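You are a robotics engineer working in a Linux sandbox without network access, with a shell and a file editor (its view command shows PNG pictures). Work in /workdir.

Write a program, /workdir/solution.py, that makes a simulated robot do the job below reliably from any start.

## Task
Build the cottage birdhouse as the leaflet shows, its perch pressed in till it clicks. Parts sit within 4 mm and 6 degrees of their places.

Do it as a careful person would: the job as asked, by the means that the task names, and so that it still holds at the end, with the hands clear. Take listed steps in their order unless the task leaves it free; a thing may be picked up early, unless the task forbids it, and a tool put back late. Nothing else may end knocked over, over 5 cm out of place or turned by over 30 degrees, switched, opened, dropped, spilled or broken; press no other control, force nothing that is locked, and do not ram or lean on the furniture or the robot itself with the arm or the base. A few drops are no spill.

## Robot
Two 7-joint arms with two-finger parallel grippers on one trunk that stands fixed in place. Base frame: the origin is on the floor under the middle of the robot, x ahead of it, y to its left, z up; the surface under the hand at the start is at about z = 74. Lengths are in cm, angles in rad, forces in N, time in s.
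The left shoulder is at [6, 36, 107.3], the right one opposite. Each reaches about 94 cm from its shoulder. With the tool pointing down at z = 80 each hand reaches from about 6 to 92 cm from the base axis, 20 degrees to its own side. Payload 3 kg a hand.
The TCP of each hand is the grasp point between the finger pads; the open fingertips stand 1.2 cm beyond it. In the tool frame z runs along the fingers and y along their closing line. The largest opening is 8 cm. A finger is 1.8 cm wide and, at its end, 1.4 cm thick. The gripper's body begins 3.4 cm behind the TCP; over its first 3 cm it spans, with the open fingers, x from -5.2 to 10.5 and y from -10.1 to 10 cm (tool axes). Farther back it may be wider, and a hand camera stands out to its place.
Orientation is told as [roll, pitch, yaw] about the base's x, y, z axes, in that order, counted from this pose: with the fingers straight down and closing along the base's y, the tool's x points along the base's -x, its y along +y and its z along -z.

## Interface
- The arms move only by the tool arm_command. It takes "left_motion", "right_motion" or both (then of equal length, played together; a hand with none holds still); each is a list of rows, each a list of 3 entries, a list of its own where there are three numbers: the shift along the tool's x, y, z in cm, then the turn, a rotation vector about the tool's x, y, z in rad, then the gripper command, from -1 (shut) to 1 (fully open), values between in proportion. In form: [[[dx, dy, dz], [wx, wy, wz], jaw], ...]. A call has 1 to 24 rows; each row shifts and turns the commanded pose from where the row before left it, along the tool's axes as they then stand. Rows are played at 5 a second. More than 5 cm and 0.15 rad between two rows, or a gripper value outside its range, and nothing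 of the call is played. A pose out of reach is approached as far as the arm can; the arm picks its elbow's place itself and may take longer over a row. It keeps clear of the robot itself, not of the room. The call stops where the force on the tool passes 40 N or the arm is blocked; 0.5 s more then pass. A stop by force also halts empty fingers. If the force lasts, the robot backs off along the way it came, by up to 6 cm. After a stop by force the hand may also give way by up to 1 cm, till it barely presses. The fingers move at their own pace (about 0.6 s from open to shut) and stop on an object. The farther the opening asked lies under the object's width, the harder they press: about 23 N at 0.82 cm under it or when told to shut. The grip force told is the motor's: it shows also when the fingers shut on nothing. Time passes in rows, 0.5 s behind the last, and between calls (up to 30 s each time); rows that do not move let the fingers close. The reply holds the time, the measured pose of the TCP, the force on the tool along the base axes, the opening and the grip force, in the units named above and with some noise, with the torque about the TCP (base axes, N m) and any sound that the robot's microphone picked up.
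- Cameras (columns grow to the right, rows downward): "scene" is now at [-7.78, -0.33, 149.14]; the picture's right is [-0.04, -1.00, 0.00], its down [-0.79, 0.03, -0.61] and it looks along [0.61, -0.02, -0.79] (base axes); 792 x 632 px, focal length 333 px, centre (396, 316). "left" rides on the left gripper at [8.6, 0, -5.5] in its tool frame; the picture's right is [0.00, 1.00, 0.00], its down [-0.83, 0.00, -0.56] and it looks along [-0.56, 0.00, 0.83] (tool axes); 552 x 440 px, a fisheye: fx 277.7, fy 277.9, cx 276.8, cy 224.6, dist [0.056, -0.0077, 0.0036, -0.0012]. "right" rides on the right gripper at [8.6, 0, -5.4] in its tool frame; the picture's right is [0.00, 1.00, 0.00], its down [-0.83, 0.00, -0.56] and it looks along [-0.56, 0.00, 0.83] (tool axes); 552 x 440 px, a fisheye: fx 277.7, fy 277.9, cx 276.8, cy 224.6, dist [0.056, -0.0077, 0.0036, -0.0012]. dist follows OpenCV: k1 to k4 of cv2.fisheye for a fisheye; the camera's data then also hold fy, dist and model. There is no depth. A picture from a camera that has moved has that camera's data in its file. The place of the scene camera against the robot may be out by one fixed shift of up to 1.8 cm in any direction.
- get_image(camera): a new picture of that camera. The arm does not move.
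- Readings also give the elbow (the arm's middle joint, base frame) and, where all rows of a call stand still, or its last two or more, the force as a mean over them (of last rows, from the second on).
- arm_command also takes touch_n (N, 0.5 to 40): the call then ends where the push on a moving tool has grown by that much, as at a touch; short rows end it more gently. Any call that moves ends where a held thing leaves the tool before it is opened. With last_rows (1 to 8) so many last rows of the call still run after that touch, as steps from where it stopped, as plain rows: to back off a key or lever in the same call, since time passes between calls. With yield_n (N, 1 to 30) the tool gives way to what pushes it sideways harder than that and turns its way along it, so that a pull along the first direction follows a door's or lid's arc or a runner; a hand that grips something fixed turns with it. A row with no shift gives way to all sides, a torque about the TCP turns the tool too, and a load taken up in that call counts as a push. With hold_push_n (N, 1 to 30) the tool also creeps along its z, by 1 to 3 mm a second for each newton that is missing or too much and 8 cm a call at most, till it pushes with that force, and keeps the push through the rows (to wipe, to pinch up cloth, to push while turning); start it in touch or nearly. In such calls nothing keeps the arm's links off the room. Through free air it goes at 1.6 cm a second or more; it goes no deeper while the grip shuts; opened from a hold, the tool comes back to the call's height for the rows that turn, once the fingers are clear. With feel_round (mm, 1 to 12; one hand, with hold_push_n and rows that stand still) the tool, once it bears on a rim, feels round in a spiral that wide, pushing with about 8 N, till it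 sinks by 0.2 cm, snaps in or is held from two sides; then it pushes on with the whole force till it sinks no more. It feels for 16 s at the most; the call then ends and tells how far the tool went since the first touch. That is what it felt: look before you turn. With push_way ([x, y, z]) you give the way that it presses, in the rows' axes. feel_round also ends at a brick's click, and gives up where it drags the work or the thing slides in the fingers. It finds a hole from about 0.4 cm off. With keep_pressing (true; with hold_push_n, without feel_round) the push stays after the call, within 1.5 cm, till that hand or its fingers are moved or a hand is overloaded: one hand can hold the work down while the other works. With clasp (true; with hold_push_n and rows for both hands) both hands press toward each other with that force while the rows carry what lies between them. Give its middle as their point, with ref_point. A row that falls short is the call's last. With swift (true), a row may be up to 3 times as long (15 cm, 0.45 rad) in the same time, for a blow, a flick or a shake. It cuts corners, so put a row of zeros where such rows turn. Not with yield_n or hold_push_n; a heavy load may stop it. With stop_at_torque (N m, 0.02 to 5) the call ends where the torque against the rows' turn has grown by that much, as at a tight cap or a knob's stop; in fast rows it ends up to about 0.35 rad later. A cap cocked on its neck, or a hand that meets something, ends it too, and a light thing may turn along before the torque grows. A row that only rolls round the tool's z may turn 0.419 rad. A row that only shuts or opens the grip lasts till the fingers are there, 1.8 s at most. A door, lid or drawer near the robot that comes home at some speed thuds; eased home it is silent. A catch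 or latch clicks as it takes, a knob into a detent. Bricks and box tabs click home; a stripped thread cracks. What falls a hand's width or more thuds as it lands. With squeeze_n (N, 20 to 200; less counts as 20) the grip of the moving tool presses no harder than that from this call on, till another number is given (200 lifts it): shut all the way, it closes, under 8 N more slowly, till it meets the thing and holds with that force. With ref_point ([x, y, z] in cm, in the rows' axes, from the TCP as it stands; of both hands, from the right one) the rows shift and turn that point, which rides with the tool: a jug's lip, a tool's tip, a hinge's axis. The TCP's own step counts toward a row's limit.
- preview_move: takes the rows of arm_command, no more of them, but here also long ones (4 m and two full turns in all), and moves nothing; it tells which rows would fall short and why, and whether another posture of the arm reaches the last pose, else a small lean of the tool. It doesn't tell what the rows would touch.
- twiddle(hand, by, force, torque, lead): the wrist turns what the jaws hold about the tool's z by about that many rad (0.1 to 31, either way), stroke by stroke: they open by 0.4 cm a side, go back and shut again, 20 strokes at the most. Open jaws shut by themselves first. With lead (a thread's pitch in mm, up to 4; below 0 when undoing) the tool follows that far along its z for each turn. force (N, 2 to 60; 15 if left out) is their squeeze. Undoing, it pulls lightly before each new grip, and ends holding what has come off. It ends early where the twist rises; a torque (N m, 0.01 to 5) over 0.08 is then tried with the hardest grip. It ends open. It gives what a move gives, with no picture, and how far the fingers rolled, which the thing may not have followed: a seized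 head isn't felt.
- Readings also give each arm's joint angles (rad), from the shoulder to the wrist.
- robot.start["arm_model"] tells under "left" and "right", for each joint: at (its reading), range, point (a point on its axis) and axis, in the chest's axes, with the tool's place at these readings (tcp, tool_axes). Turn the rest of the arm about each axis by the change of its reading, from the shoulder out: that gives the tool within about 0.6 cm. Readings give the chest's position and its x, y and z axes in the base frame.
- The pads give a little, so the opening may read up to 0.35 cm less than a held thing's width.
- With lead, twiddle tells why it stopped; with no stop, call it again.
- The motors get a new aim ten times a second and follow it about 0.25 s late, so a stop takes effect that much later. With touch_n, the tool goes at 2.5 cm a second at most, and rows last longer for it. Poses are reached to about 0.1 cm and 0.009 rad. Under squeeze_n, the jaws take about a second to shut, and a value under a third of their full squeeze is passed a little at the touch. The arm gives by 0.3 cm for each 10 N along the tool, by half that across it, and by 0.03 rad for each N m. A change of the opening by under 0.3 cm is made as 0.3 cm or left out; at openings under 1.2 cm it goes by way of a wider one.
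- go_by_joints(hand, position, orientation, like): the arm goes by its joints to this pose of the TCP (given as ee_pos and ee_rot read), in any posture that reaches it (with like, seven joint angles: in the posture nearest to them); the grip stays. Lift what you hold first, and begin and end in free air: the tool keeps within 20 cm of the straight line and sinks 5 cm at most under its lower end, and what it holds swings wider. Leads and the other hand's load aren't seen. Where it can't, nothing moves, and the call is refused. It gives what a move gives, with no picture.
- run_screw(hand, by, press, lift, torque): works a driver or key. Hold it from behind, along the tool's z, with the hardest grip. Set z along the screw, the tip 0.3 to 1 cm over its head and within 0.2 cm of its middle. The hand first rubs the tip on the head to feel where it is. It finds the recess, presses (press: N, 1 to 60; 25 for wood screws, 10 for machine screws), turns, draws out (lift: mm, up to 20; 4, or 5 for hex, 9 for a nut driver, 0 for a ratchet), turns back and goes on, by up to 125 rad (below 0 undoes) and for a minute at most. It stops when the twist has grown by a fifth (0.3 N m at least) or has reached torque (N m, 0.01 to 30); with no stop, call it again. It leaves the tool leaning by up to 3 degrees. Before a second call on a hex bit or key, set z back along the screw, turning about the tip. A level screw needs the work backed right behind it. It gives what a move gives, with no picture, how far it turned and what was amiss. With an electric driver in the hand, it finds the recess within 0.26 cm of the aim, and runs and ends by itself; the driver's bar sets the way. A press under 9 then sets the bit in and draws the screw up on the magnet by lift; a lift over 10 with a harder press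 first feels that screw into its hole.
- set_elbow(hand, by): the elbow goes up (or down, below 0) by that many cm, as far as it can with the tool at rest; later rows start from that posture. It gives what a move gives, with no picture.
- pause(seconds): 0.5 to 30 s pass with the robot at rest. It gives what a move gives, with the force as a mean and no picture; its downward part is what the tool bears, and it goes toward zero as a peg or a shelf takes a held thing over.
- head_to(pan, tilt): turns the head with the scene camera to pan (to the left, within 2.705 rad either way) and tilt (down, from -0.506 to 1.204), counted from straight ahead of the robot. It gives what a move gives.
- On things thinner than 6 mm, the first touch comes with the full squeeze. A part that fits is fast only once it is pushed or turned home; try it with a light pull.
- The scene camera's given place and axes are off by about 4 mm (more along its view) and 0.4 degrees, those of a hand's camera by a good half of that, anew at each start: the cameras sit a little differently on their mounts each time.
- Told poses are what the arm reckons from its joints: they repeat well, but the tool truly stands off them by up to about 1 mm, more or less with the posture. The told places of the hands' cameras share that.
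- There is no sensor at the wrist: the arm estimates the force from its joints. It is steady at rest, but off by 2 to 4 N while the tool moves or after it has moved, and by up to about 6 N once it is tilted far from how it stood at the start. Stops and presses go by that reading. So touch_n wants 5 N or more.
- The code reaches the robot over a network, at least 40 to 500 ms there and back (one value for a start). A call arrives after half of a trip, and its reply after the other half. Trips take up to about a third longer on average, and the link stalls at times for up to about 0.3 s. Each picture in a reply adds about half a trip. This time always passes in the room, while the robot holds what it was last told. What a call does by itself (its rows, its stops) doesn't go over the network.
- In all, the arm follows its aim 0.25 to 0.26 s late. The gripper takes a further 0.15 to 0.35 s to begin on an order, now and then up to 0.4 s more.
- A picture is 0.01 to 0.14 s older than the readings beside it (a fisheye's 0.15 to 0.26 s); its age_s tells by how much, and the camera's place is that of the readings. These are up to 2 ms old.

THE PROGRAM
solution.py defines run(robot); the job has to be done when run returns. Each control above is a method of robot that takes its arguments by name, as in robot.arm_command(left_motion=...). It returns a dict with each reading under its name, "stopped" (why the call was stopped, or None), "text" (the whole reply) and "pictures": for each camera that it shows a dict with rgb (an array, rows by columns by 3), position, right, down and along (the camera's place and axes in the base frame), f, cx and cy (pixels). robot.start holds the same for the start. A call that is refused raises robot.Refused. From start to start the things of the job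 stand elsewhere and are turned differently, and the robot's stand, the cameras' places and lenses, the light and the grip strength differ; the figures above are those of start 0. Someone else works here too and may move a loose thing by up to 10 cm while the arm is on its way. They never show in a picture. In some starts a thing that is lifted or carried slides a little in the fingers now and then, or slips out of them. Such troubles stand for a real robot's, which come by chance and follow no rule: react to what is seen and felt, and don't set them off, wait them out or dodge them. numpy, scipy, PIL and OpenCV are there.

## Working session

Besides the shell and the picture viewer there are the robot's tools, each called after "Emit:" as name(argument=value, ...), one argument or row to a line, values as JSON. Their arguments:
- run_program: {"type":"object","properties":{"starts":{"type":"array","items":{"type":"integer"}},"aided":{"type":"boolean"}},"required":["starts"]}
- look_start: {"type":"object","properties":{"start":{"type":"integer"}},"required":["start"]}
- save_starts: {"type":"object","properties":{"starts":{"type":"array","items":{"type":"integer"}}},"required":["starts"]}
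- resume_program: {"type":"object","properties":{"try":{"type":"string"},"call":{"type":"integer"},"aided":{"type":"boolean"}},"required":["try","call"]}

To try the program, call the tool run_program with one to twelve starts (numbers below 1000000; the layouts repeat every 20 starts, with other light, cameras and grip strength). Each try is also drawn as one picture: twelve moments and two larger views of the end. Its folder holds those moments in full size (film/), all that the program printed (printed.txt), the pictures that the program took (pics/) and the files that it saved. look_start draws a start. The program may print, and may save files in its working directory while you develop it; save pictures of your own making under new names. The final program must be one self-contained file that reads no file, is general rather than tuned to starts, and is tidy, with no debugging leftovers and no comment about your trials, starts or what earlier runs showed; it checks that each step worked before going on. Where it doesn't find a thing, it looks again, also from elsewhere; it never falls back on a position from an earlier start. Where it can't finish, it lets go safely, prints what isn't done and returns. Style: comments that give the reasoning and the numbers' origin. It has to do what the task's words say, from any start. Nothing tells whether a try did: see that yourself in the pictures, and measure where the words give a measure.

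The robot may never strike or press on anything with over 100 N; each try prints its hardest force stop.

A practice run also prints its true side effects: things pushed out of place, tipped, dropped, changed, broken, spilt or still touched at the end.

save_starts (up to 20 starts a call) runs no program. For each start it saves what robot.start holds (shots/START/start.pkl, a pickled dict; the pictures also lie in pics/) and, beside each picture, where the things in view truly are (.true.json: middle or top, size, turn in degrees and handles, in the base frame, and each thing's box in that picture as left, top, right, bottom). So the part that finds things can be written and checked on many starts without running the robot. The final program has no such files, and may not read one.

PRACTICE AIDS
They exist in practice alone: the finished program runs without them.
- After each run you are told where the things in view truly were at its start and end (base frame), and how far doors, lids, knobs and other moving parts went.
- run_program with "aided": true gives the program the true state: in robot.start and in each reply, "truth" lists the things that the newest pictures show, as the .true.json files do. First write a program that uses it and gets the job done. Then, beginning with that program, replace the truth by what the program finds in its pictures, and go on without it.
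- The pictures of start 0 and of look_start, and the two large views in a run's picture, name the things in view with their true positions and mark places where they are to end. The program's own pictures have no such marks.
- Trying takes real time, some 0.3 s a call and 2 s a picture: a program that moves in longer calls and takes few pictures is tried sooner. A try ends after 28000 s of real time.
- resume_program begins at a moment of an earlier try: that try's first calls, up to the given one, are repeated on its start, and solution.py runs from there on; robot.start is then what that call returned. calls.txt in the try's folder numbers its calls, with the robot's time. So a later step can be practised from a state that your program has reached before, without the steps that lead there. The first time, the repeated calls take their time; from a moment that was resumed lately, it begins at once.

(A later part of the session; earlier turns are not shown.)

```bash
cd /workdir; cat src/50_arm.py
```

```text
# ----------------------------------------------------------------------------------------------------------- arms

CAMERA = shift(8.565, 0, -5.445) @ turn(Y, -34.23 * DEG) @ turn(Z, 90 * DEG)   # a hand's camera, in the tool's frame


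def heading(T):
    """The yaw of a tool pose in the sense of tool_at, read from its closing line."""
    return np.arctan2(-T[0, 1], T[1, 1])


class Chain:
    """An arm's joints. For each small step the robot changes them as little as it can, so its posture can be foreseen."""

    # Balls that cover wrist and forearm: how far out along the sixth axis, how far back along the fifth, and radius.
    BALLS = np.array([(0, 0, 5.8), (8, 0, 5.5), (7.5, 9, 4.5), (5, 17, 5), (0, 22, 6.5), (0, 30, 6.5), (0, 38, 7)])

    def __init__(self, model, chest, sign):
        self.at, self.range, self.sign = np.array(model['at']), np.array(model['range']), sign
        points, axes = carry(chest, model['point']), unit(np.array(model['axis'])) @ chest[:3, :3].T
        self.shoulder = points[0]
        self.lines = np.stack([np.column_stack([points, np.ones(7)]), np.column_stack([axes, np.zeros(7)])], axis=-1)
        self.twists = np.zeros((7, 4, 4))
        self.twists[:, :3, :3], self.twists[:, :3, 3] = np.cross(np.eye(3), axes[:, None]), np.cross(points, axes)
        self.tool = chest @ frame(model['tcp'], model['tool_axes'])

    def forward(self, q):
        """The tool's pose, a point on each joint's axis, and that axis."""
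        angle = (q - self.at)[:, None, None]
        turns = np.eye(4) + np.sin(angle) * self.twists + (1 - np.cos(angle)) * self.twists @ self.twists
        frames = np.array(list(itertools.accumulate(turns, np.matmul)))
        lines = frames @ self.lines
        return frames[-1] @ self.tool, lines[:, :3, 0], lines[:, :3, 1]

    def balls(self, q):
        _, points, axes = self.forward(q)
        return points[4] + self.sign * self.BALLS[:, :2] @ [-axes[5], axes[4]]   # one arm mirrors the other

    def slack(self, q):
        """How far the joints are from their stops. With the elbow under 0.65 rad the arm is within 3 mm of stretched."""
        return min((q - self.range[:, 0]).min(), (self.range[:, 1] - q).min(), q[3] - 0.65)

    def strain(self, q):
        """Near a stop, or with the wrist stretched straight, the arm follows its aim less well. This is a price for it."""
        return 12 * max(0.3 - self.slack(q), 0.4 - abs(q[5]), 0)

    def follow(self, q, poses):
        """The joint angles at each of the poses, which lie close together, or None if the arm can't go through them."""
        track = []
        for T in poses:
            for _ in range(10):              # Newton's steps; near a singular posture it takes several short ones
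                U, points, axes = self.forward(q)
                J = np.hstack([np.cross(axes, U[:3, 3] - points) / 100, axes])
                R = T[:3, :3] @ U[:3, :3].T
                error = np.concatenate([(T - U)[:3, 3] / 100, (R - R.T)[[2, 0, 1], [1, 2, 0]] / 2])
                change = J @ np.linalg.solve(J.T @ J + 1e-6 * np.eye(6), error)
                size = np.abs(change).max()
                q = q + change / max(size / 0.2, 1)
                if size < 0.05:
                    break
            if size >= 0.05 or self.slack(q) < -0.15:
                return None
            track.append(q)
        return track


def blend(A, B, share, winding=0):
    """The pose at that share of the way from A to B. The heading changes for itself, so that a level thing stays
    level; it goes the short way round, or with `winding` the long one."""
    a, b = heading(A), heading(B)
    swing = wrap(b - a)
    first = turn(Z, -a) @ A
    T = turn(Z, a + share * (swing - winding * np.copysign(2 * np.pi, swing))) @ first
    T = T @ turn(rotvec(inv(first) @ turn(Z, -b) @ B), share)
    T[:3, 3] = A[:3, 3] + share * (B[:3, 3] - A[:3, 3])
    return T


def extent(A, B):
    """The length of the way from A to B, and how far it turns at the most."""
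    a, b = heading(A), heading(B)
    return apart(A, B)[0], abs(wrap(b - a)) + apart(turn(Z, -a) @ A, turn(Z, -b) @ B)[1]


def stations(path, length=5.0, angle=0.25):
    """Poses along a path, after its first one, that much apart at the most."""
    counts = [1 + int(max(np.divide(extent(A, B), (length, angle)))) for A, B in zip(path, path[1:])]
    return [blend(A, B, k / n) for A, B, n in zip(path, path[1:], counts) for k in range(1, n + 1)]


# A way from one pose to another: its corners, (pose, joint angles) all along the part where it crosses over things, the
# joint angles at its end, and the strain on the joints.
Arch = collections.namedtuple('Arch', 'path crossing joints strain')


class Arm:
    """One arm with its hand. `aim` mirrors the commanded pose, from which the robot counts each row."""

    def __init__(self, robot, side):
        self.robot, self.side, self.reply = robot, side, robot.start
        self.sign = 1 if side == 'left' else -1
        self.aim, self.jaw = self.pose, 1.0
        self.mount = np.eye(4)               # correction of the camera's told place, found on the base
        self.load, self.width = None, 0.0    # the thing that it holds, and the opening that this leaves
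        self.calibrated, self.settled = False, True
        self.clicks = 0                      # how often a click was heard while it moved or waited
        chest = frame(robot.start['chest position'], robot.start['chest axes'])
        self.chain, self.postures = Chain(robot.start['arm_model'][side], chest, self.sign), {}
        # It waits off to its side, where its camera overlooks half the table and the scene camera sees past it.
        self.lookout = tool_at((47, 46 * self.sign, 110), -15 * DEG * self.sign, 22 * DEG)
        # The postures in which it may set out from there: the elbow straight up, or swung in or out by 30 to 50 degrees.
        seeds = [np.array([1.3 * side, -swing, -1.2 * side, 2.1, -0.6 * side * swing, 1.6, 0.6 * side * swing])
                 for side, swing in ((0, 0), (-1, 0.45), (1, 0.5), (-1, 0.75), (1, 0.8))]
        self.homes = [self.chain.follow(q, stations([self.chain.forward(q)[0], self.lookout]))[-1] for q in seeds]

    def note(self, reply):
        self.reply = reply
        self.clicks += any(line.startswith('heard') and ('snap' in line or 'click' in line)
                           for line in reply['text'].split('\n'))

    def reading(self, name):
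        return np.array(self.reply[f'{self.side}_{name}'], float)

    @property
    def pose(self):
        T = shift(*self.reading('ee_pos'))
        T[:3, :3] = Rotation.from_euler('xyz', self.reading('ee_rot')).as_matrix() @ DOWN[:3, :3]
        return T

    @property
    def opening(self):
        return round(float(self.reading('grip_width')), 1)

    @property
    def joints(self):
        return self.reading('joint angles')

    def lifted(self, T, height):
        """T, raised to `height` as far as the arm reaches. By its model, the wrist's middle lies 20.7 behind the TCP
        and 8.8 aside, and gets 72 from the shoulder."""
        for rise in np.arange(height - T[2, 3], 0, -1.0):
            wrist = carry(raised(T, rise), (0, 0, -20.7)) - self.chain.shoulder
            if np.linalg.norm(wrist - 8.8 * unit(wrist - T[:3, 2] * (wrist @ T[:3, 2]))) < 71:
                return raised(T, rise)
        return T

    def arch(self, q, start, goal, height):
        """The way up from `start`, across at `height` and down to `goal`, or None. It turns the short way round,
        unless the last joint gets near its stop and the long way is better."""
        A, B, best = self.lifted(start, height), self.lifted(goal, height), None
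        for winding in (0, 1):
            if winding and (best and best.strain < 1.2 or abs(wrap(heading(B) - heading(A))) < 60 * DEG):
                break
            M = self.lifted(blend(A, B, 0.5, winding), height)
            path = [A, B] if max(apart(M, blend(A, B, 0.5))) < 0.5 else [A, M, B]
            up, across, down = stations([start, A]), stations(path), stations([B, goal])
            track = self.chain.follow(q, up + across + down)
            if track:
                strain = max(12 * (0.3 - min(map(self.chain.slack, track[len(up):]))), self.chain.strain(track[-1]))
                if best is None or strain < best.strain - 0.6:
                    best = Arch(path, list(zip(across, track[len(up):])), track[-1], strain)
        return best

    def posture(self, T, home=0):
        """The joint angles in which the arm would come down to T from its lookout, or None if it would be cramped."""
        key = T.round(2).tobytes(), home
        if key not in self.postures:
            arch = self.arch(self.homes[home], self.lookout, T, T[2, 3] + 8)
            self.postures[key] = arch.joints if arch and arch.strain < 3 else None
        return self.postures[key]

    def rows(self, poses):
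        """One row for each pose, and the commanded pose after them."""
        rows, aim = [], self.aim
        for T in poses:
            d = inv(aim) @ T
            d = np.r_[d[:3, 3].round(2), rotvec(d).round(4)]       # the robot takes shifts in steps of 0.01 cm
            rows.append([d[:3].tolist(), d[3:].tolist(), self.jaw])
            aim = aim @ step(d)
        return {f'{self.side}_motion': rows}, aim

    def go_home(self, home):
        """Goes by its joints to the lookout, and into one of its postures there."""
        angles = Rotation.from_matrix(self.lookout[:3, :3] @ DOWN[:3, :3]).as_euler('xyz')
        self.reply = self.robot.go_by_joints(hand=self.side, position=self.lookout[:3, 3].tolist(),
                                             orientation=angles.tolist(), like=self.homes[home].tolist())
        self.aim, self.settled = self.pose if self.reply['stopped'] else self.lookout, False

    def play(self, poses, **options):
        """Sends one row for each pose. Returns why the call was stopped, or None."""
        rows, aim = self.rows(poses)
        self.note(self.robot.arm_command(**rows, **options))
        self.aim, self.settled = self.pose if self.reply['stopped'] else aim, False
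        if self.load and ('left the tool' in (self.reply['stopped'] or '') or self.opening < self.width - 0.45):
            thing, self.load = self.load, None
            thing.put(thing.pose)
            raise Lost(thing, 'has slipped out of the fingers')
        return self.reply['stopped']

    def glide(self, T, speed, **options):
        """Goes straight to T at `speed` cm a row at most, easing in and out. Returns why it was stopped, or None."""
        start, (distance, angle) = self.aim, extent(self.aim, T)
        rows = max(distance / speed, angle / (0.032 * max(speed, 1)))
        calls = max(1, int(np.ceil(rows / 19)))
        n = int(np.ceil(rows / calls))
        pace = np.array([0.3, 0.7] + [1.0] * (n - 2) + [0.6, 0.3, 0.1] if n >= 2 else [0.5, 0.5])
        for call in range(calls):
            stopped = self.play([blend(start, T, s) for s in (call + np.cumsum(pace) / pace.sum()) / calls], **options)
            if stopped:
                return stopped
        return None

    def go(self, T, speed=4.0, slack=0.5, **options):
        """A move that has to arrive within `slack`."""
        for _ in range(2):
            stopped = self.glide(T, speed, **options) if max(apart(self.aim, T)) > 0.005 else None
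            distance, angle = apart(self.pose, T)
            if distance > 0.5 or angle > 0.05:
                self.aim = self.pose
            if stopped or distance < slack and angle < slack / 10:
                break
        if stopped or distance > slack or angle > slack / 10:
            raise Trouble(f'the {self.side} hand fell {distance:.1f} cm and {angle:.2f} rad short: {stopped}')

    def settle(self, T):
        """A fine move. The arm leaves out turns under 0.009 rad, so the last row is made a larger one."""
        self.go(T @ turn(Z, 0.035), 1.0, touch_n=10)
        self.play([T, T])

    def feel(self, way, length, speed, force):
        """Moves along `way` till it has gone `length` or meets `force`. Returns how much is left of that length."""
        goal = self.pose[:3, 3] + length * way
        self.glide(shift(*(length * way)) @ self.aim, speed, touch_n=force)
        return (goal - self.pose[:3, 3]) @ way

    def feel_round(self, way, force):
        """Lets the robot push along `way` and feel for a hole in a spiral, 4 mm wide."""
        self.play([self.aim] * 3, hold_push_n=force, feel_round=4, push_way=(way @ self.aim[:3, :3]).round(3).tolist())
        self.aim = self.pose

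    def set_jaws(self, opening):
        """Sets the opening, in cm, for the rows to come; 0 shuts the jaws with their full force."""
        self.jaw = float(np.clip(opening / 4 - 1, -1, 1))

    def grip(self, opening):
        self.set_jaws(opening)
        self.play([self.aim] * 4)            # the jaws take up to 0.75 s to begin and 0.6 s to travel

    def look(self):
        if not self.settled:                 # the picture is up to 0.26 s old, so the arm has to have rested that long
            self.note(self.robot.pause(seconds=0.5))
            self.settled = True
        view = View(self.robot.get_image(camera=self.side)['pictures'][self.side])
        # The camera's axes are told more finely than the tool's, but its place may be 2 mm off the arm's reckoning.
        view.arm, view.tool = self, view.pose @ inv(CAMERA)
        view.tool[:3, 3] = self.pose[:3, 3]
        view.pose = view.tool @ CAMERA @ self.mount
        view.screens = [(fingers(self.opening), view.tool), (PALM, view.tool)]
        return view

    def eye_on(self, point, distance, yaw, lean):
        """The tool pose from which the camera has `point` in the middle of its picture."""
        T = tool_at((0, 0, 0), yaw, lean)
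        return shift(*(point - carry(T @ CAMERA, (0, 0, distance)))) @ T
```

```bash
cd /workdir; cat src/60_bench.py
```

```text
# ----------------------------------------------------------------------------------------- knowing where things are

# How far a thing may be from where it is thought to be: a shift and a turn along the axes of what carries it.
LYING = (0.3, 0.3, 0.03, 0.002, 0.002, 0.03)           # on the table, it can only slide and turn
HELD = (0.05, 0.03, 0.03, 0.008, 0.005, 0.008)         # between the pads, it sits much as it was gripped,
SLID = (0.08, 0.03, 0.15, 0.008, 0.005, 0.008)         # unless it has slid along them
TURNED = (0.3, 0.03, 0.3, 0.008, 0.04, 0.008)          # or has turned about their closing line
SEATED = (0.05, 0.05, 0.03, 0.003, 0.003, 0.04)         # in its seat, it has only the joint's play
RACKED = (0.06, 0.04, 0.02, 0.025, 0.005, 0.008)       # the racks' slots let a part lean
TUMBLED = (0.4, 0.4, 0.4, 0.1, 0.1, 0.1)               # after a fall, it may lean any way
KNOWN = (1e-4,) * 6


class Bench:
    """The two arms, and what is known of the things on the table."""

    def __init__(self, robot):
        self.robot, self.things = robot, []
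        self.left, self.right = self.arms = Arm(robot, 'left'), Arm(robot, 'right')
        self.base = self.table = None
        self.head_shift = np.zeros(3)        # correction of the scene camera's told place

    def every(self, shape):
        return [thing for thing in self.things if thing.shape is shape]

    def partner(self, arm):
        return self.left if arm is self.right else self.right

    def riders(self, holder):
        return [thing for thing in self.things if thing.holder is holder]

    def overview(self):
        view = View(self.robot.get_image(camera='scene')['pictures']['scene'])
        view.pose = shift(*self.head_shift) @ view.pose
        view.screens = [(shape, arm.pose) for arm in self.arms for shape in (HAND, fingers(arm.opening))]
        return view

    def lookouts(self):
        """Sets of views of the table: first from the side, then with each hand farther in and out."""
        for arm in self.arms:
            self.park(arm)
        yield [self.overview(), self.left.look(), self.right.look()]
        for arm, x, y in ((self.right, 48, -12), (self.right, 66, -30), (self.left, 52, 15), (self.right, 44, -55)):
            self.travel(arm, tool_at((x, y, 107), 0, 25 * DEG))
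            view = arm.look()
            self.park(arm)
            yield [view]

    def survey(self):
        """Finds everything on the table. Large things go first, so that their colours can't pass for small ones."""
        missing = [shape for shape in (BASE, ROOF, WALL_RACK, POST_RACK, FENCE_RACK, LEAFLET, CAKE, FINCH, PLUG, PERCH)
                   if not self.every(shape)]
        for views in self.lookouts():
            if self.table is None:
                self.set_head_right(*views)
            for shape in list(missing):
                pose = find(shape, self.searches(views, self.things))
                if pose is not None:
                    missing.remove(shape)
                    thing = Thing(shape, pose)
                    self.things += [thing] + [Thing(part, T, thing) for part, T in shape.stock]
            if not set(missing) - {LEAFLET}:
                self.base = self.every(BASE)[0]
                return
        raise Trouble('not found: ' + ', '.join(shape.name for shape in missing))

    def set_head_right(self, scene, *hands):
        """The scene camera may be 2 cm off its told place. The base, as the hands see it, shows by how much."""
        pose = find(BASE, self.searches(hands, ()))
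        if pose is not None:
            x, support = align([(scene, BASE, [])], lambda x: [inv(shift(*x) @ scene.pose) @ pose], [1, 1, 1],
                               (10, 8, 5, 3, 2))
            if support[0] > 0.3:
                self.head_shift, scene.pose = x, shift(*x) @ scene.pose
        self.table = Search(scene).table()

    def measure(self, views, spreads, reaches=(6, 4, 2, 2)):
        """Fits things to views; `spreads` maps each to how far off it may be. What rides on a thing goes with it.
        Returns for each the share of its edges that the two best views bear out, and its new pose in its holder."""
        things = list(spreads)
        frames = [np.eye(4) if thing.holder in self.arms else
                  shift(*carry(thing.local, (0, 0, 0) if thing.holder else thing.shape.middle)) for thing in things]

        def local(thing, x):
            if thing not in spreads:
                return thing.local
            k = things.index(thing)
            return frames[k] @ step(x[6 * k:6 * k + 6]) @ inv(frames[k]) @ thing.local

        def pose(thing, x, view):
            if thing.holder in self.arms:
                return (view.tool if thing.holder is view.arm else thing.holder.pose) @ local(thing, x)
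            return local(thing, x) if thing.holder is None else pose(thing.holder, x, view) @ local(thing, x)

        def screens(thing, view):
            eye, still = view.pose[:3, 3], np.zeros(6 * len(things))
            far = np.linalg.norm(thing.middle - eye) + thing.shape.radius
            return view.screens + [(other.shape, pose(other, still, view)) for other in self.things if other is not thing
                                   and np.linalg.norm(other.middle - eye) - other.shape.radius < far]

        pairs = list(itertools.product(things, views))
        x, support = align([(view, thing.shape, screens(thing, view)) for thing, view in pairs],
                           lambda x: [inv(view.pose) @ pose(thing, x, view) for thing, view in pairs],
                           np.concatenate(list(spreads.values())), reaches)
        support = np.sort(support.reshape(len(things), -1))[:, -2:].mean(axis=1)
        len(things) > 1 and dbg('fit', getattr(views[0], 'n', ''), *[f'| {t.name} {s:.2f} ' + ' '.join('%.2f' % v for v in x[6 * k:6 * k + 3]) + ' r ' + ' '.join('%d' % (1e3 * v) for v in x[6 * k + 3:6 * k + 6]) for k, (t, s) in enumerate(zip(things, support)) if spreads[t] is not KNOWN and (k < 2 or len(things) < 5 or s < .6)])  #dbg
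        return {thing: (support[k], local(thing, x)) for k, thing in enumerate(things)}

    def searches(self, views, known, anywhere=False):
        """The views, ready for a search by colours that leaves out what the `known` things hide."""
        for view in views:
            view.search = view.search or Search(view, self.table)
            view.search.reopen([(thing.shape, thing.pose) for thing in known], anywhere)
        return [view.search for view in views]

    def lookalikes(self, thing):
        """The other things whose colours could pass for this one's."""
        def tints(shape):
            return {'wood' if colour in ('cork', 'rack') else colour for colour, _ in shape.patches[:2 - bool(shape.stock)]}
        return [other for other in self.things
                if other is not thing and (other.shape is LEAFLET or tints(other.shape) & tints(thing.shape))]

    def identify(self, thing, views):
        """Seeks a thing however it lies. Returns the support of its edges, the agreement of its colours, and its pose."""
        searches, fits = self.searches(views, self.lookalikes(thing)), [(0, 0, 0, None)]
        before = thing.local, thing.holder
        # It may as well have dropped back to where it came from, or to where it was going.
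        for guess in find_fallen(thing.shape, searches) + [T for T in (thing.origin, thing.goal) if T is not None]:
            for T in [np.eye(4)] + thing.shape.mistakes:
                thing.put(guess @ T)
                pose = levelled(thing.shape, self.measure(views, {thing: TUMBLED}, (8, 5, 3, 2))[thing][1])
                thing.put(pose)
                support, pose = self.measure(views, {thing: LYING}, (3, 2))[thing]
                colours = agreement(thing.shape, searches, pose, np.eye(4))
                fits.append((support + colours + 0.1 * (not leans(thing.shape, pose)), support, colours, pose))
        thing.local, thing.holder = before
        _DBG['fits'] = fits  #dbg
        return max(fits, key=lambda fit: fit[0])[1:]

    def locate(self, view, thing):
        """Measures a thing together with what it stands in, or what stands in it: first as one, then each part for
        itself. Returns those of them that the picture shows."""
        whole = thing.holder or thing
        riders, before, searches = self.riders(whole), whole.local, self.searches([view], self.lookalikes(thing), True)

        def colours():
            return agreement(thing.shape, searches, thing.pose, np.eye(4))

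        for rider in riders:
            rider.local = rider.seat
        tries = []
        for T in [np.eye(4)] + whole.shape.mistakes * (whole is not self.base):   # from close by, little of that is seen
            whole.local = levelled(whole.shape, before @ T)
            fits = self.measure([view], {whole: LYING, **dict.fromkeys(riders, KNOWN)}, (12, 8, 5, 3, 2))
            whole.local = fits[whole][1]
            tries.append((fits[whole][0] + colours(), fits))
        fits = max(tries, key=lambda t: t[0])[1]
        whole.local = fits[whole][1]
        if riders:
            play = SEATED if whole is self.base else RACKED
            fits = self.measure([view], {whole: LYING, **dict.fromkeys(riders, play)}, (10, 6, 3, 2, 2))
            whole.local = fits[whole][1]
        if whole.shape.stock and thing is not whole:               # its top may lean farther than one fit reaches
            for lean in (0.03, -0.03):
                thing.local = thing.seat @ turn(X, lean)
                fits[thing] = max(fits[thing], self.measure([view], {thing: RACKED})[thing], key=lambda fit: fit[0])
        thing.local = fits[thing][1]
        # A part that is there shows at least 0.7 of its edges; its empty seat may show 0.4 of them, but not its colour.
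        shown = {other: fits[other][0] > 0.5 for other in fits}
        shown[thing] = fits[thing][0] > 0.3 and fits[thing][0] + 0.4 * colours() > 0.6
        dbg('locate', getattr(view, 'n', ''), thing.name, round(fits[thing][0], 2), round(colours(), 2), np.round([t[0] for t in tries], 2), shown[thing])  #dbg
        for rider in riders:
            rider.local = fits[rider][1] if shown[rider] else rider.seat
        if not any(shown.values()):
            whole.local = before
        return [other for other in fits if shown[other]]

    def relocate(self, arm, thing):
        """Measures a thing; if it isn't where it was, it is sought. Tells whether it was found at the first look."""
        seen = self.locate(arm.look(), thing)
        if thing not in seen:
            self.seek(thing if seen else thing.holder or thing)
        return thing in seen

    def circle(self, arm, point, stations):
        """Views of a point from those of the stations, given as (yaw, lean, distance), that the hand can get to."""
        views = []
        for yaw, lean, distance in stations:
            for extra in (0, 5, 10):
                T = arm.eye_on(point, distance + extra, -arm.sign * yaw * DEG, lean * DEG)
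                if arm.posture(T) is not None and min(self.room(arm, T), self.arm_room(arm, arm.posture(T))) > 2.5:
                    self.travel(arm, T)
                    views.append(arm.look())
                    break
        return views

    def close_views(self, thing):
        """Views of where a thing is thought to be, from far enough to clear it however it stands."""
        views, point = [], np.r_[thing.middle[:2], TABLE + 2]
        for arm in sorted(self.arms, key=lambda arm: -arm.sign * (point[1] - 5)):
            if len(views) < 2 and not arm.load:
                self.park(self.partner(arm))
                if not arm.calibrated and thing is not self.base:
                    self.calibrate(arm)
                views += self.circle(arm, point, ((0, 25, 30), (-55, 0, 30), (55, 0, 30), (130, 10, 30)))
        return views

    def seek(self, thing):
        """Finds a thing that has fallen or been moved: round where it was last, or else anywhere on the table."""
        thing.put(flat(*thing.pose[:2, 3], 0, yaw_of(thing.pose)) @ thing.shape.rests[0])
        thing.lost = True
        for views in itertools.chain([self.close_views(thing)], self.lookouts()):
            for again in (True, False):
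                support, colours, pose = self.identify(thing, views) if views else (0, 0, None)
                dbg('seek', thing.name, [getattr(v, 'n', '') for v in views], round(support, 2), round(colours, 2), None if pose is None else (carry(pose, thing.shape.middle).round(1), pose[2, :3].round(2), levelled(thing.shape, pose) is not pose))  #dbg
                if colours < 0.3:
                    break
                thing.put(pose)
                if support > 0.5 and sum(np.linalg.norm(view.pose[:3, 3] - thing.middle) < 42 for view in views) > 1:
                    thing.lost = False
                    return
                views = self.close_views(thing) if again else []
        raise Lost(thing, 'is not to be found')

    def calibrate(self, arm):
        """Finds the true place of a hand's camera from views of the base that it takes from all sides. If the base is
        out of its reach as yet, the told place has to do for the time being."""
        views = self.circle(arm, self.base.pose[:3, 3].copy(), (
            (0, 10, 36), (0, 25, 22), (60, 15, 22), (120, 15, 22), (170, 0, 28), (-60, 15, 22), (-90, -10, 28), (0, 0, 23)))
        if len(views) > 2:
            if not self.locate(views[0], self.base):
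                raise Lost(self.base)
            pose = levelled(BASE, self.base.pose)
            others = [(thing.shape, thing.pose) for thing in self.things if thing is not self.base]
            x, support = align([(view, BASE, view.screens + others) for view in views],
                               lambda x: [inv(view.pose @ step(x[6:])) @ pose @ step(x[:6]) for view in views],
                               (0.5, 0.5, 0.1, 0.002, 0.002, 0.03) + (0.3,) * 3 + (0.006,) * 3, (12, 8, 5, 3, 2, 2))
            dbg('calib', arm.side, x.round(3), support.round(2))  #dbg
            if np.median(support) < 0.6:
                raise Trouble(f'the views of the {arm.side} camera do not agree')
            self.base.local, arm.mount, arm.calibrated = pose @ step(x[:6]), arm.mount @ step(x[6:]), True
        self.park(arm)

    # ----------------------------------------------------------------------------------------------- moving about

    def obstacles(self, arm, spared=()):
        return [(t.shape, t.pose) for t in self.things if t not in spared and arm not in (t.holder, t.carrier)] + [
            (HAND, self.partner(arm).aim)]

    def headroom(self, points):
        """How far points are from the table's top and from the porch's wall, which is 18 to 20 cm to its right."""
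        return np.minimum(points[:, 2] - TABLE, points[:, 1] - (-70 if self.table is None else self.table[0, 1] - 16))

    def room(self, arm, tool, opening=None, spared=(), limit=3.0):
        """The least gap between the hand at `tool`, with what it holds, and all but the `spared` things."""
        bodies = [(HAND, tool), (fingers(arm.opening if opening is None else opening), tool)]
        if arm.load:
            bodies += [(t.shape, tool @ inv(arm.pose) @ t.pose) for t in [arm.load] + self.riders(arm.load)]
        return min(self.headroom(carry(tool, HAND.corners)).min(),
                   *(gap(*body, *other, limit) for other in self.obstacles(arm, spared) for body in bodies))

    def arm_room(self, arm, joints, limit=3.0):
        """The same for wrist and forearm at these joint angles."""
        balls, radii, other = arm.chain.balls(joints), Chain.BALLS[:, 2], self.partner(arm)
        gaps = [(cdist(carry(pose, shape.skin), balls) - radii).min() for shape, pose in self.obstacles(arm)
                if (cdist([carry(pose, shape.middle)], balls) - radii).min() < shape.radius + limit]
        return min(limit, (self.headroom(balls) - radii).min(), *gaps,
                   (cdist(other.chain.balls(other.joints), balls) - radii - radii[:, None]).min())

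    def way(self, arm, joints, start, goal, opening=None):
        """The lowest arch that clears everything by 2 cm, or a higher one if that spares the joints; else None."""
        best = None
        # Between a high and a low pose the way slopes, down to 8 cm over the low one. The arm reaches farther there.
        low, high = sorted([start[2, 3], goal[2, 3]])
        for height in np.arange(min(high, low + 8), 124, 2.0):
            arch = arm.arch(joints, start, goal, height)
            if arch and (best is None or arch.strain < best.strain - 0.6) and self.room(arm, arch.path[0], opening) > 2 \
                    and all(self.room(arm, T, opening) > 2 and self.arm_room(arm, q) > 1.5 for T, q in arch.crossing):
                best = arch
                if best.strain < 2:
                    break
        return best

    def follow(self, arm, arch, goal, opening=None):
        arm.go(arch.path[0], slack=1.5)
        if opening is not None:
            arm.set_jaws(opening)
        for T in arch.path[1:]:
            arm.go(T, slack=1.5)
        arm.go(goal)
        dbg('joints', (arm.joints - arch.joints).round(2), round(arch.strain, 2)) if np.abs(arm.joints - arch.joints).max() > .25 else 0  #dbg

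    def travel(self, arm, goal, opening=None):
        """Goes up, across and down to `goal`; if need be by way of the lookout, where it can change its posture."""
        arch = self.way(arm, arm.joints, arm.aim, goal, opening)
        if (arch is None or arch.strain > 3.6) and not (arm.load and arm.load is self.base):
            ways = [self.way(arm, q, arm.lookout, goal, opening) for q in arm.homes]
            strains = [way.strain if way else np.inf for way in ways]
            if min(strains) < (arch.strain - 1 if arch else np.inf):
                dbg('detour', arch and arch.strain, strains)  #dbg
                self.park(arm, int(np.argmin(strains)))
                arch = self.way(arm, arm.joints, arm.aim, goal, opening)
        if arch is None:
            raise Trouble(f'there is no clear way for the {arm.side} hand')
        self.follow(arm, arch, goal, opening)

    def park(self, arm, home=0):
        """Takes a hand to its lookout. Turning to and fro lets the elbow wander, so that is set right there, too."""
        if max(apart(arm.aim, arm.lookout)) > 0.2:
            arch = self.way(arm, arm.joints, arm.aim, arm.lookout)
            try:
                if arch:
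                    self.follow(arm, arch, arm.lookout)
            except Lost:
                raise
            except Trouble:
                arch = None
            if arch is None:                 # no straight way leads out of this posture, but one by the joints does
                arm.glide(arm.lifted(arm.aim, 112), 2.0, touch_n=10)
        if max(apart(arm.aim, arm.lookout)) > 0.2 or np.abs(arm.joints - arm.homes[home]).max() > 0.2:
            arm.go_home(home)
```

```bash
cd /workdir; cat src/70_hands.py
```

```text
# ------------------------------------------------------------------------------------------------- handling things

# Where a part does not go in at the measured place, it is tried beside it, by about the joint's play and then twice that.
NUDGES = [(0, 0), (0, 0)] + [(r * x, r * y) for r in (0.08, 0.16) for x, y in ((0, 1), (0, -1), (1, 0), (-1, 0))]
# A way to bring a thing somewhere: its cost, the posture to set out in, the grasp, and the tool's two poses.
Plan = collections.namedtuple('Plan', 'cost home grasp pick place')


def from_above(shape, pose, grasp):
    """The tool poses for a grasp of a shape at `pose`, as far as they lean by less than 70 degrees."""
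    return [tool for tool in (pose @ T @ grasp.tool for T in shape.turns) if tool[2, 2] < -0.34]


def between_pads(way, tool):
    """The direction nearest to `way` in which the hand can go without its pads brushing what stands between them."""
    return unit(way - tool[:3, 1] * (way @ tool[:3, 1]))


class Hands(Bench):
    """Picking things up, laying them down and putting them into their seats."""

    def __init__(self, robot):
        super().__init__(robot)
        self.failures = []                   # tool poses that did not work out; others are tried before them

    def options(self, arm, thing, pose, grasp, way=Z):
        """Yields (cost, tool pose) for each clear way to have the hand on a thing at `pose`, coming from `way`."""
        blocks = [other for other in self.things if other is not thing and (other is self.base or other.shape.stock)]
        jaws = fingers(grasp.opening)
        for tool in sorted(from_above(thing.shape, pose, grasp), key=lambda T: abs(heading(T))):
            # The fingertips may all but touch the table, the base and the racks; all else is given some room.
            if carry(tool, jaws.corners)[:, 2].min() < TABLE + 0.04 or any(
                    gap(body, tool, block.shape, block.pose, least) < least
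                    for block in blocks for body, least in ((jaws, 0.04), (HAND, 0.3))):
                continue
            room = min(self.room(arm, shift(*(k * between_pads(way, tool))) @ tool, grasp.opening, [thing, *blocks], 1.5)
                       for k in (0, 2.5, 7))
            costs = []
            for home in range(len(arm.homes)) if room > 0.25 else ():
                q = arm.posture(tool, home)
                if q is not None and self.arm_room(arm, q) > 1:
                    costs.append(np.sum((q - arm.homes[home]) ** 2) / 4 + (home > 0) + arm.chain.strain(q))
                    if arm.chain.strain(q) < 1:
                        break
            if costs:
                failures = sum(np.less(apart(tool, T), (2.0, 0.3)).all() for T in self.failures)
                yield min(costs) + 3 * (1.5 - room + failures), tool

    def plan(self, arm, thing, targets, grasps, way=Z):
        """The best way to bring a thing to one of the targets, or None."""
        pairs, plans = [], []
        for grasp in grasps:
            picks = list(itertools.islice(self.options(arm, thing, thing.pose, grasp), 5))
            places = [option for target in targets if picks
                      for option in itertools.islice(self.options(arm, thing, target, grasp, way), 5)]
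            pairs += [(grasp.cost + a + b, grasp, pick, place) for a, pick in picks for b, place in places]
        for cost, grasp, pick, place in sorted(pairs, key=lambda pair: pair[0])[:12]:
            for home in range(len(arm.homes)):
                q = arm.posture(pick, home)
                if q is None or any(plan.cost <= cost + 0.3 * home for plan in plans):
                    continue
                arch = arm.arch(q, pick, place, max(pick[2, 3], place[2, 3]) + 8)
                if self.arm_room(arm, q) > 1 and self.way(arm, arm.homes[home], arm.lookout, raised(pick, 7), grasp.opening):
                    # Without a direct way to the place, it can go by its lookout.
                    strain = arch.strain if arch and self.arm_room(arm, arch.joints) > 1 else 6
                    plans.append(Plan(cost + 0.3 * home + max(strain, arm.chain.strain(q)), home, grasp, pick, place))
        return min(plans, key=lambda plan: plan.cost, default=None)

    def seize(self, arm, thing, targets, grasps, way=Z):
        """Takes hold of a thing. Its `goal` is then the pose, of the targets and their equals, that the grip is meant for."""
        if not arm.calibrated:
            self.calibrate(arm)
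        for _ in range(5):
            plan = self.plan(arm, thing, targets, grasps, way)
            if plan is None:
                raise OutOfReach(f'there is no way to take the {thing.name}')
            _, home, grasp, pick, place = plan
            dbg('plan', thing.name, arm.side, round(plan.cost, 1), home, pick[:3, 3], round(heading(pick) / DEG), round(heading(place) / DEG))  #dbg
            self.park(arm, home)
            grip, expected = inv(thing.pose) @ pick, thing.pose
            self.failures.append(pick)
            self.travel(arm, shift(*(7 * between_pads(Z, pick))) @ pick, grasp.opening)
            # Only a thing that was seen just now, from straight above, and found where it should be, is reached for.
            if self.relocate(arm, thing) and np.less(apart(thing.pose, expected), (1.0, 0.15)).all():
                break
            self.failures.pop()
        else:
            raise Trouble(f'the {thing.name} does not stay put')
        # A part that leans in its rack is gripped as if it stood straight; the pads then straighten it.
        pick = upright(thing.pose, thing.holder.pose @ thing.seat if thing.holder else levelled(thing.shape, thing.pose)) @ grip
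        arm.settle(shift(*(5 * between_pads(Z, pick))) @ pick)
        arm.go(pick, 0.6, touch_n=8)
        arm.grip(0)
        dbg('width', thing.name, arm.reading('grip_width'), arm.reading('force'), arm.reading('grip_force'))  #dbg
        if not -0.45 < arm.opening - grasp.width < 0.25:
            arm.grip(grasp.opening)
            raise Trouble(f'the jaws missed the {thing.name}')
        self.failures.pop()
        thing.origin = thing.pose
        thing.local = thing.seat = inv(grip)
        thing.holder, thing.goal, arm.load, arm.width = arm, place @ inv(grip), thing, arm.opening

    def fetch(self, arm, thing, targets, grasps, way=Z):
        self.seize(arm, thing, targets, grasps, way)
        arm.go(raised(arm.aim, 1.0 if thing is self.base else 2.5), 0.6)   # the racks' slots are up to 1.6 deep

    def release(self, arm, way=Z, length=6.0):
        """Opens by 5 mm a side, which disturbs no neighbour, and draws back. What it held is left on the base."""
        if arm.load:
            arm.load.put(arm.load.pose, self.base)
            arm.load = None
        arm.grip(arm.width + 1.0)
        arm.go(shift(*(length * way)) @ arm.aim, 1.5)

    def move(self, thing, targets):
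        """Lays a thing down elsewhere on the table, with the nearer arm that can."""
        grasps = thing.shape.handles or thing.shape.grasps
        for arm in sorted(self.arms, key=lambda arm: -arm.sign * (thing.middle[1] - 10)):
            self.park(self.partner(arm))
            self.park(arm)
            if self.plan(arm, thing, targets, grasps):
                self.fetch(arm, thing, targets, grasps)
                self.lay_down(arm, thing.goal)
                self.relocate(arm, thing)
                return
        raise OutOfReach(f'there is no way to move the {thing.name}')

    def lay_down(self, arm, pose):
        """Lowers the held thing to a pose on the table till it is felt to touch, and lets go of it there."""
        thing = arm.load
        self.travel(arm, raised(pose, 1.5) @ inv(thing.local))
        arm.feel(-Z, 1.6, 0.2, 7)
        arm.load = None
        thing.put(pose)
        self.release(arm)

    def follow_slide(self, view, thing):
        """Notes if a held part has slid or turned in the fingers. Its edges run close together, so that a fit catches
        on the wrong ones; it is therefore begun at every 3 mm of the way down, as far as the pads would still hold it."""
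        def fit(start, spread, reaches=(6, 4, 2, 2)):
            thing.local = start
            return self.measure([view], {thing: spread}, reaches)[thing]

        down, pads = unit(-view.tool[2, :3] * (1, 0, 1)), fingers(round(view.arm.opening - 0.6, 1))
        starts = [shift(*slide) @ thing.seat for slide in [0.3 * X, -0.3 * X, *np.outer(np.arange(-0.6, 3.1, 0.3), down)]]
        kept = fit(thing.seat, HELD)
        slid = max([kept] + [fit(T, SLID) for T in starts if gap(pads, np.eye(4), thing.shape, T, 1) < 0], key=lambda f: f[0])
        turned = fit(slid[1], TURNED, (14, 9, 5, 3, 2))
        # One picture tells depth poorly, so by chance alone a freer fit finds up to 0.18 more of the edges.
        gains = [kept[0], slid[0] - 0.19, turned[0] - 0.32]
        _DBG['slide'] = gains, slid[1] @ inv(thing.seat), turned[1] @ inv(thing.seat)  #dbg
        np.argmax(gains) and dbg('slid', np.round(gains, 2), (slid[1] @ inv(thing.seat))[:3, 3].round(2), rotvec(turned[1] @ inv(thing.seat))[1].round(2))  #dbg
        thing.local = thing.seat = [thing.seat, slid[1], turned[1]][np.argmax(gains)]

    def sight(self, arm, also=()):
        """Measures the held part and the base in one picture, so that the camera's own errors cancel."""
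        view, thing = arm.look(), arm.load
        self.follow_slide(view, thing)
        self.base.local = levelled(BASE, self.base.local)
        for other in also:
            other.local = other.seat
        fits = self.measure([view], {self.base: LYING, **dict.fromkeys(also, KNOWN)}, (14, 9, 5, 3, 2))
        self.base.local = levelled(BASE, fits[self.base][1])
        fits = self.measure([view], {thing: HELD, self.base: LYING, **dict.fromkeys(also, SEATED)}, (4, 3, 2, 2))
        if max(fits[other][0] for other in (self.base, *also)) < 0.4:
            raise Lost(self.base)
        if fits[thing][0] < 0.25:
            raise Trouble(f'the {thing.name} does not sit in the fingers as it should')
        for other, (support, local) in fits.items():
            if support > 0.3 or other is self.base:
                other.local = local
        return view

    def line_up(self, arm, seat, tip, height, way, also=()):
        """Brings the held part's `tip` to `height` over where it enters. `seat` gives the part's aim in the room."""
        thing = arm.load
        for attempt in range(5):
            view = self.sight(arm, also=also)
            want, have = shift(*(height * way)) @ seat(), view.tool @ thing.local
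            error = carry(want, tip) - carry(have, tip)
            askew = rotvec(want @ inv(have))
            dbg('line_up', error.round(3), askew.round(3))  #dbg
            across = np.linalg.norm(np.cross(error, way))
            if np.linalg.norm(askew) > 0.012 and attempt < 2:
                arm.settle(want @ inv(thing.local))
                continue
            if across > 0.025 or abs(error @ way) > 0.1:
                arm.glide(shift(*error) @ arm.aim, 0.8)
            if across < 0.15:
                return
        raise Trouble(f'the {thing.name} will not line up')

    def insert(self, arm, seat, depth, hosts=()):
        """Puts the held part down into its seat, which is `depth` deep. `hosts` are the parts that take it, if not the
        base: the two posts for a wall, the roof for the finch."""
        thing = arm.load
        tip = (0, 0, thing.shape.corners[:, 2].min())

        def aim():
            if len(hosts) != 2:
                return hosts[0].pose @ inv(hosts[0].seat) @ seat if hosts else self.base.pose @ seat
            a, b = (carry(post.pose, (0, 0, POST_TOP)) for post in hosts)
            yaw = yaw_of(self.base.pose @ seat)
            return flat(*(a + b)[:2] / 2, self.base.pose[2, 3], yaw + wrap(np.arctan2(*(b - a)[1::-1]) - yaw, np.pi))

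        self.travel(arm, raised(self.base.pose @ seat, depth + 3.2) @ inv(thing.local))   # it may have slid by 3 cm
        self.sight(arm, hosts)
        arm.settle(raised(aim(), depth + 0.4) @ inv(thing.local))
        # Each push is long enough to meet the seat's floor, even if the part is 4 mm higher than it seems.
        first = min(depth, 1.6) + 0.4
        for x, y in NUDGES:
            self.line_up(arm, lambda: aim() @ shift(x, y), tip, depth + 0.4, Z, hosts)
            left = arm.feel(-Z, first + 0.4, 0.12, 7) - 0.4
            dbg('left', round(left, 2), arm.reading('force'))  #dbg
            if left < 0.55:
                break
            arm.go(raised(arm.aim, first - left), 0.5)
        else:
            raise Trouble(f'the {thing.name} does not go in')
        if depth > first:
            left = arm.feel(-Z, depth + 0.4 - first + left - 0.7, 0.4, 8)
            left = arm.feel(-Z, 0.7 + left + 0.4, 0.12, 7) - 0.4
            dbg('left', round(left, 2), arm.reading('force'))  #dbg
            if left > 0.7:
                raise Trouble(f'the {thing.name} sticks {left:.1f} cm above its seat')
        self.release(arm)
        dbg('rel', (inv(seat) @ thing.local)[:3, 3])  #dbg

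    def check_seat(self, arm, thing, seat):
        """Looks, also from farther up, whether a part that has left the hand sits in its seat."""
        thing.local = thing.seat = seat
        for height in (0, 5):
            arm.go(raised(arm.aim, height), 2.0, slack=1.5)
            if thing in self.locate(arm.look(), thing):
                return
        raise Lost(thing, 'is not seen in its seat')
```

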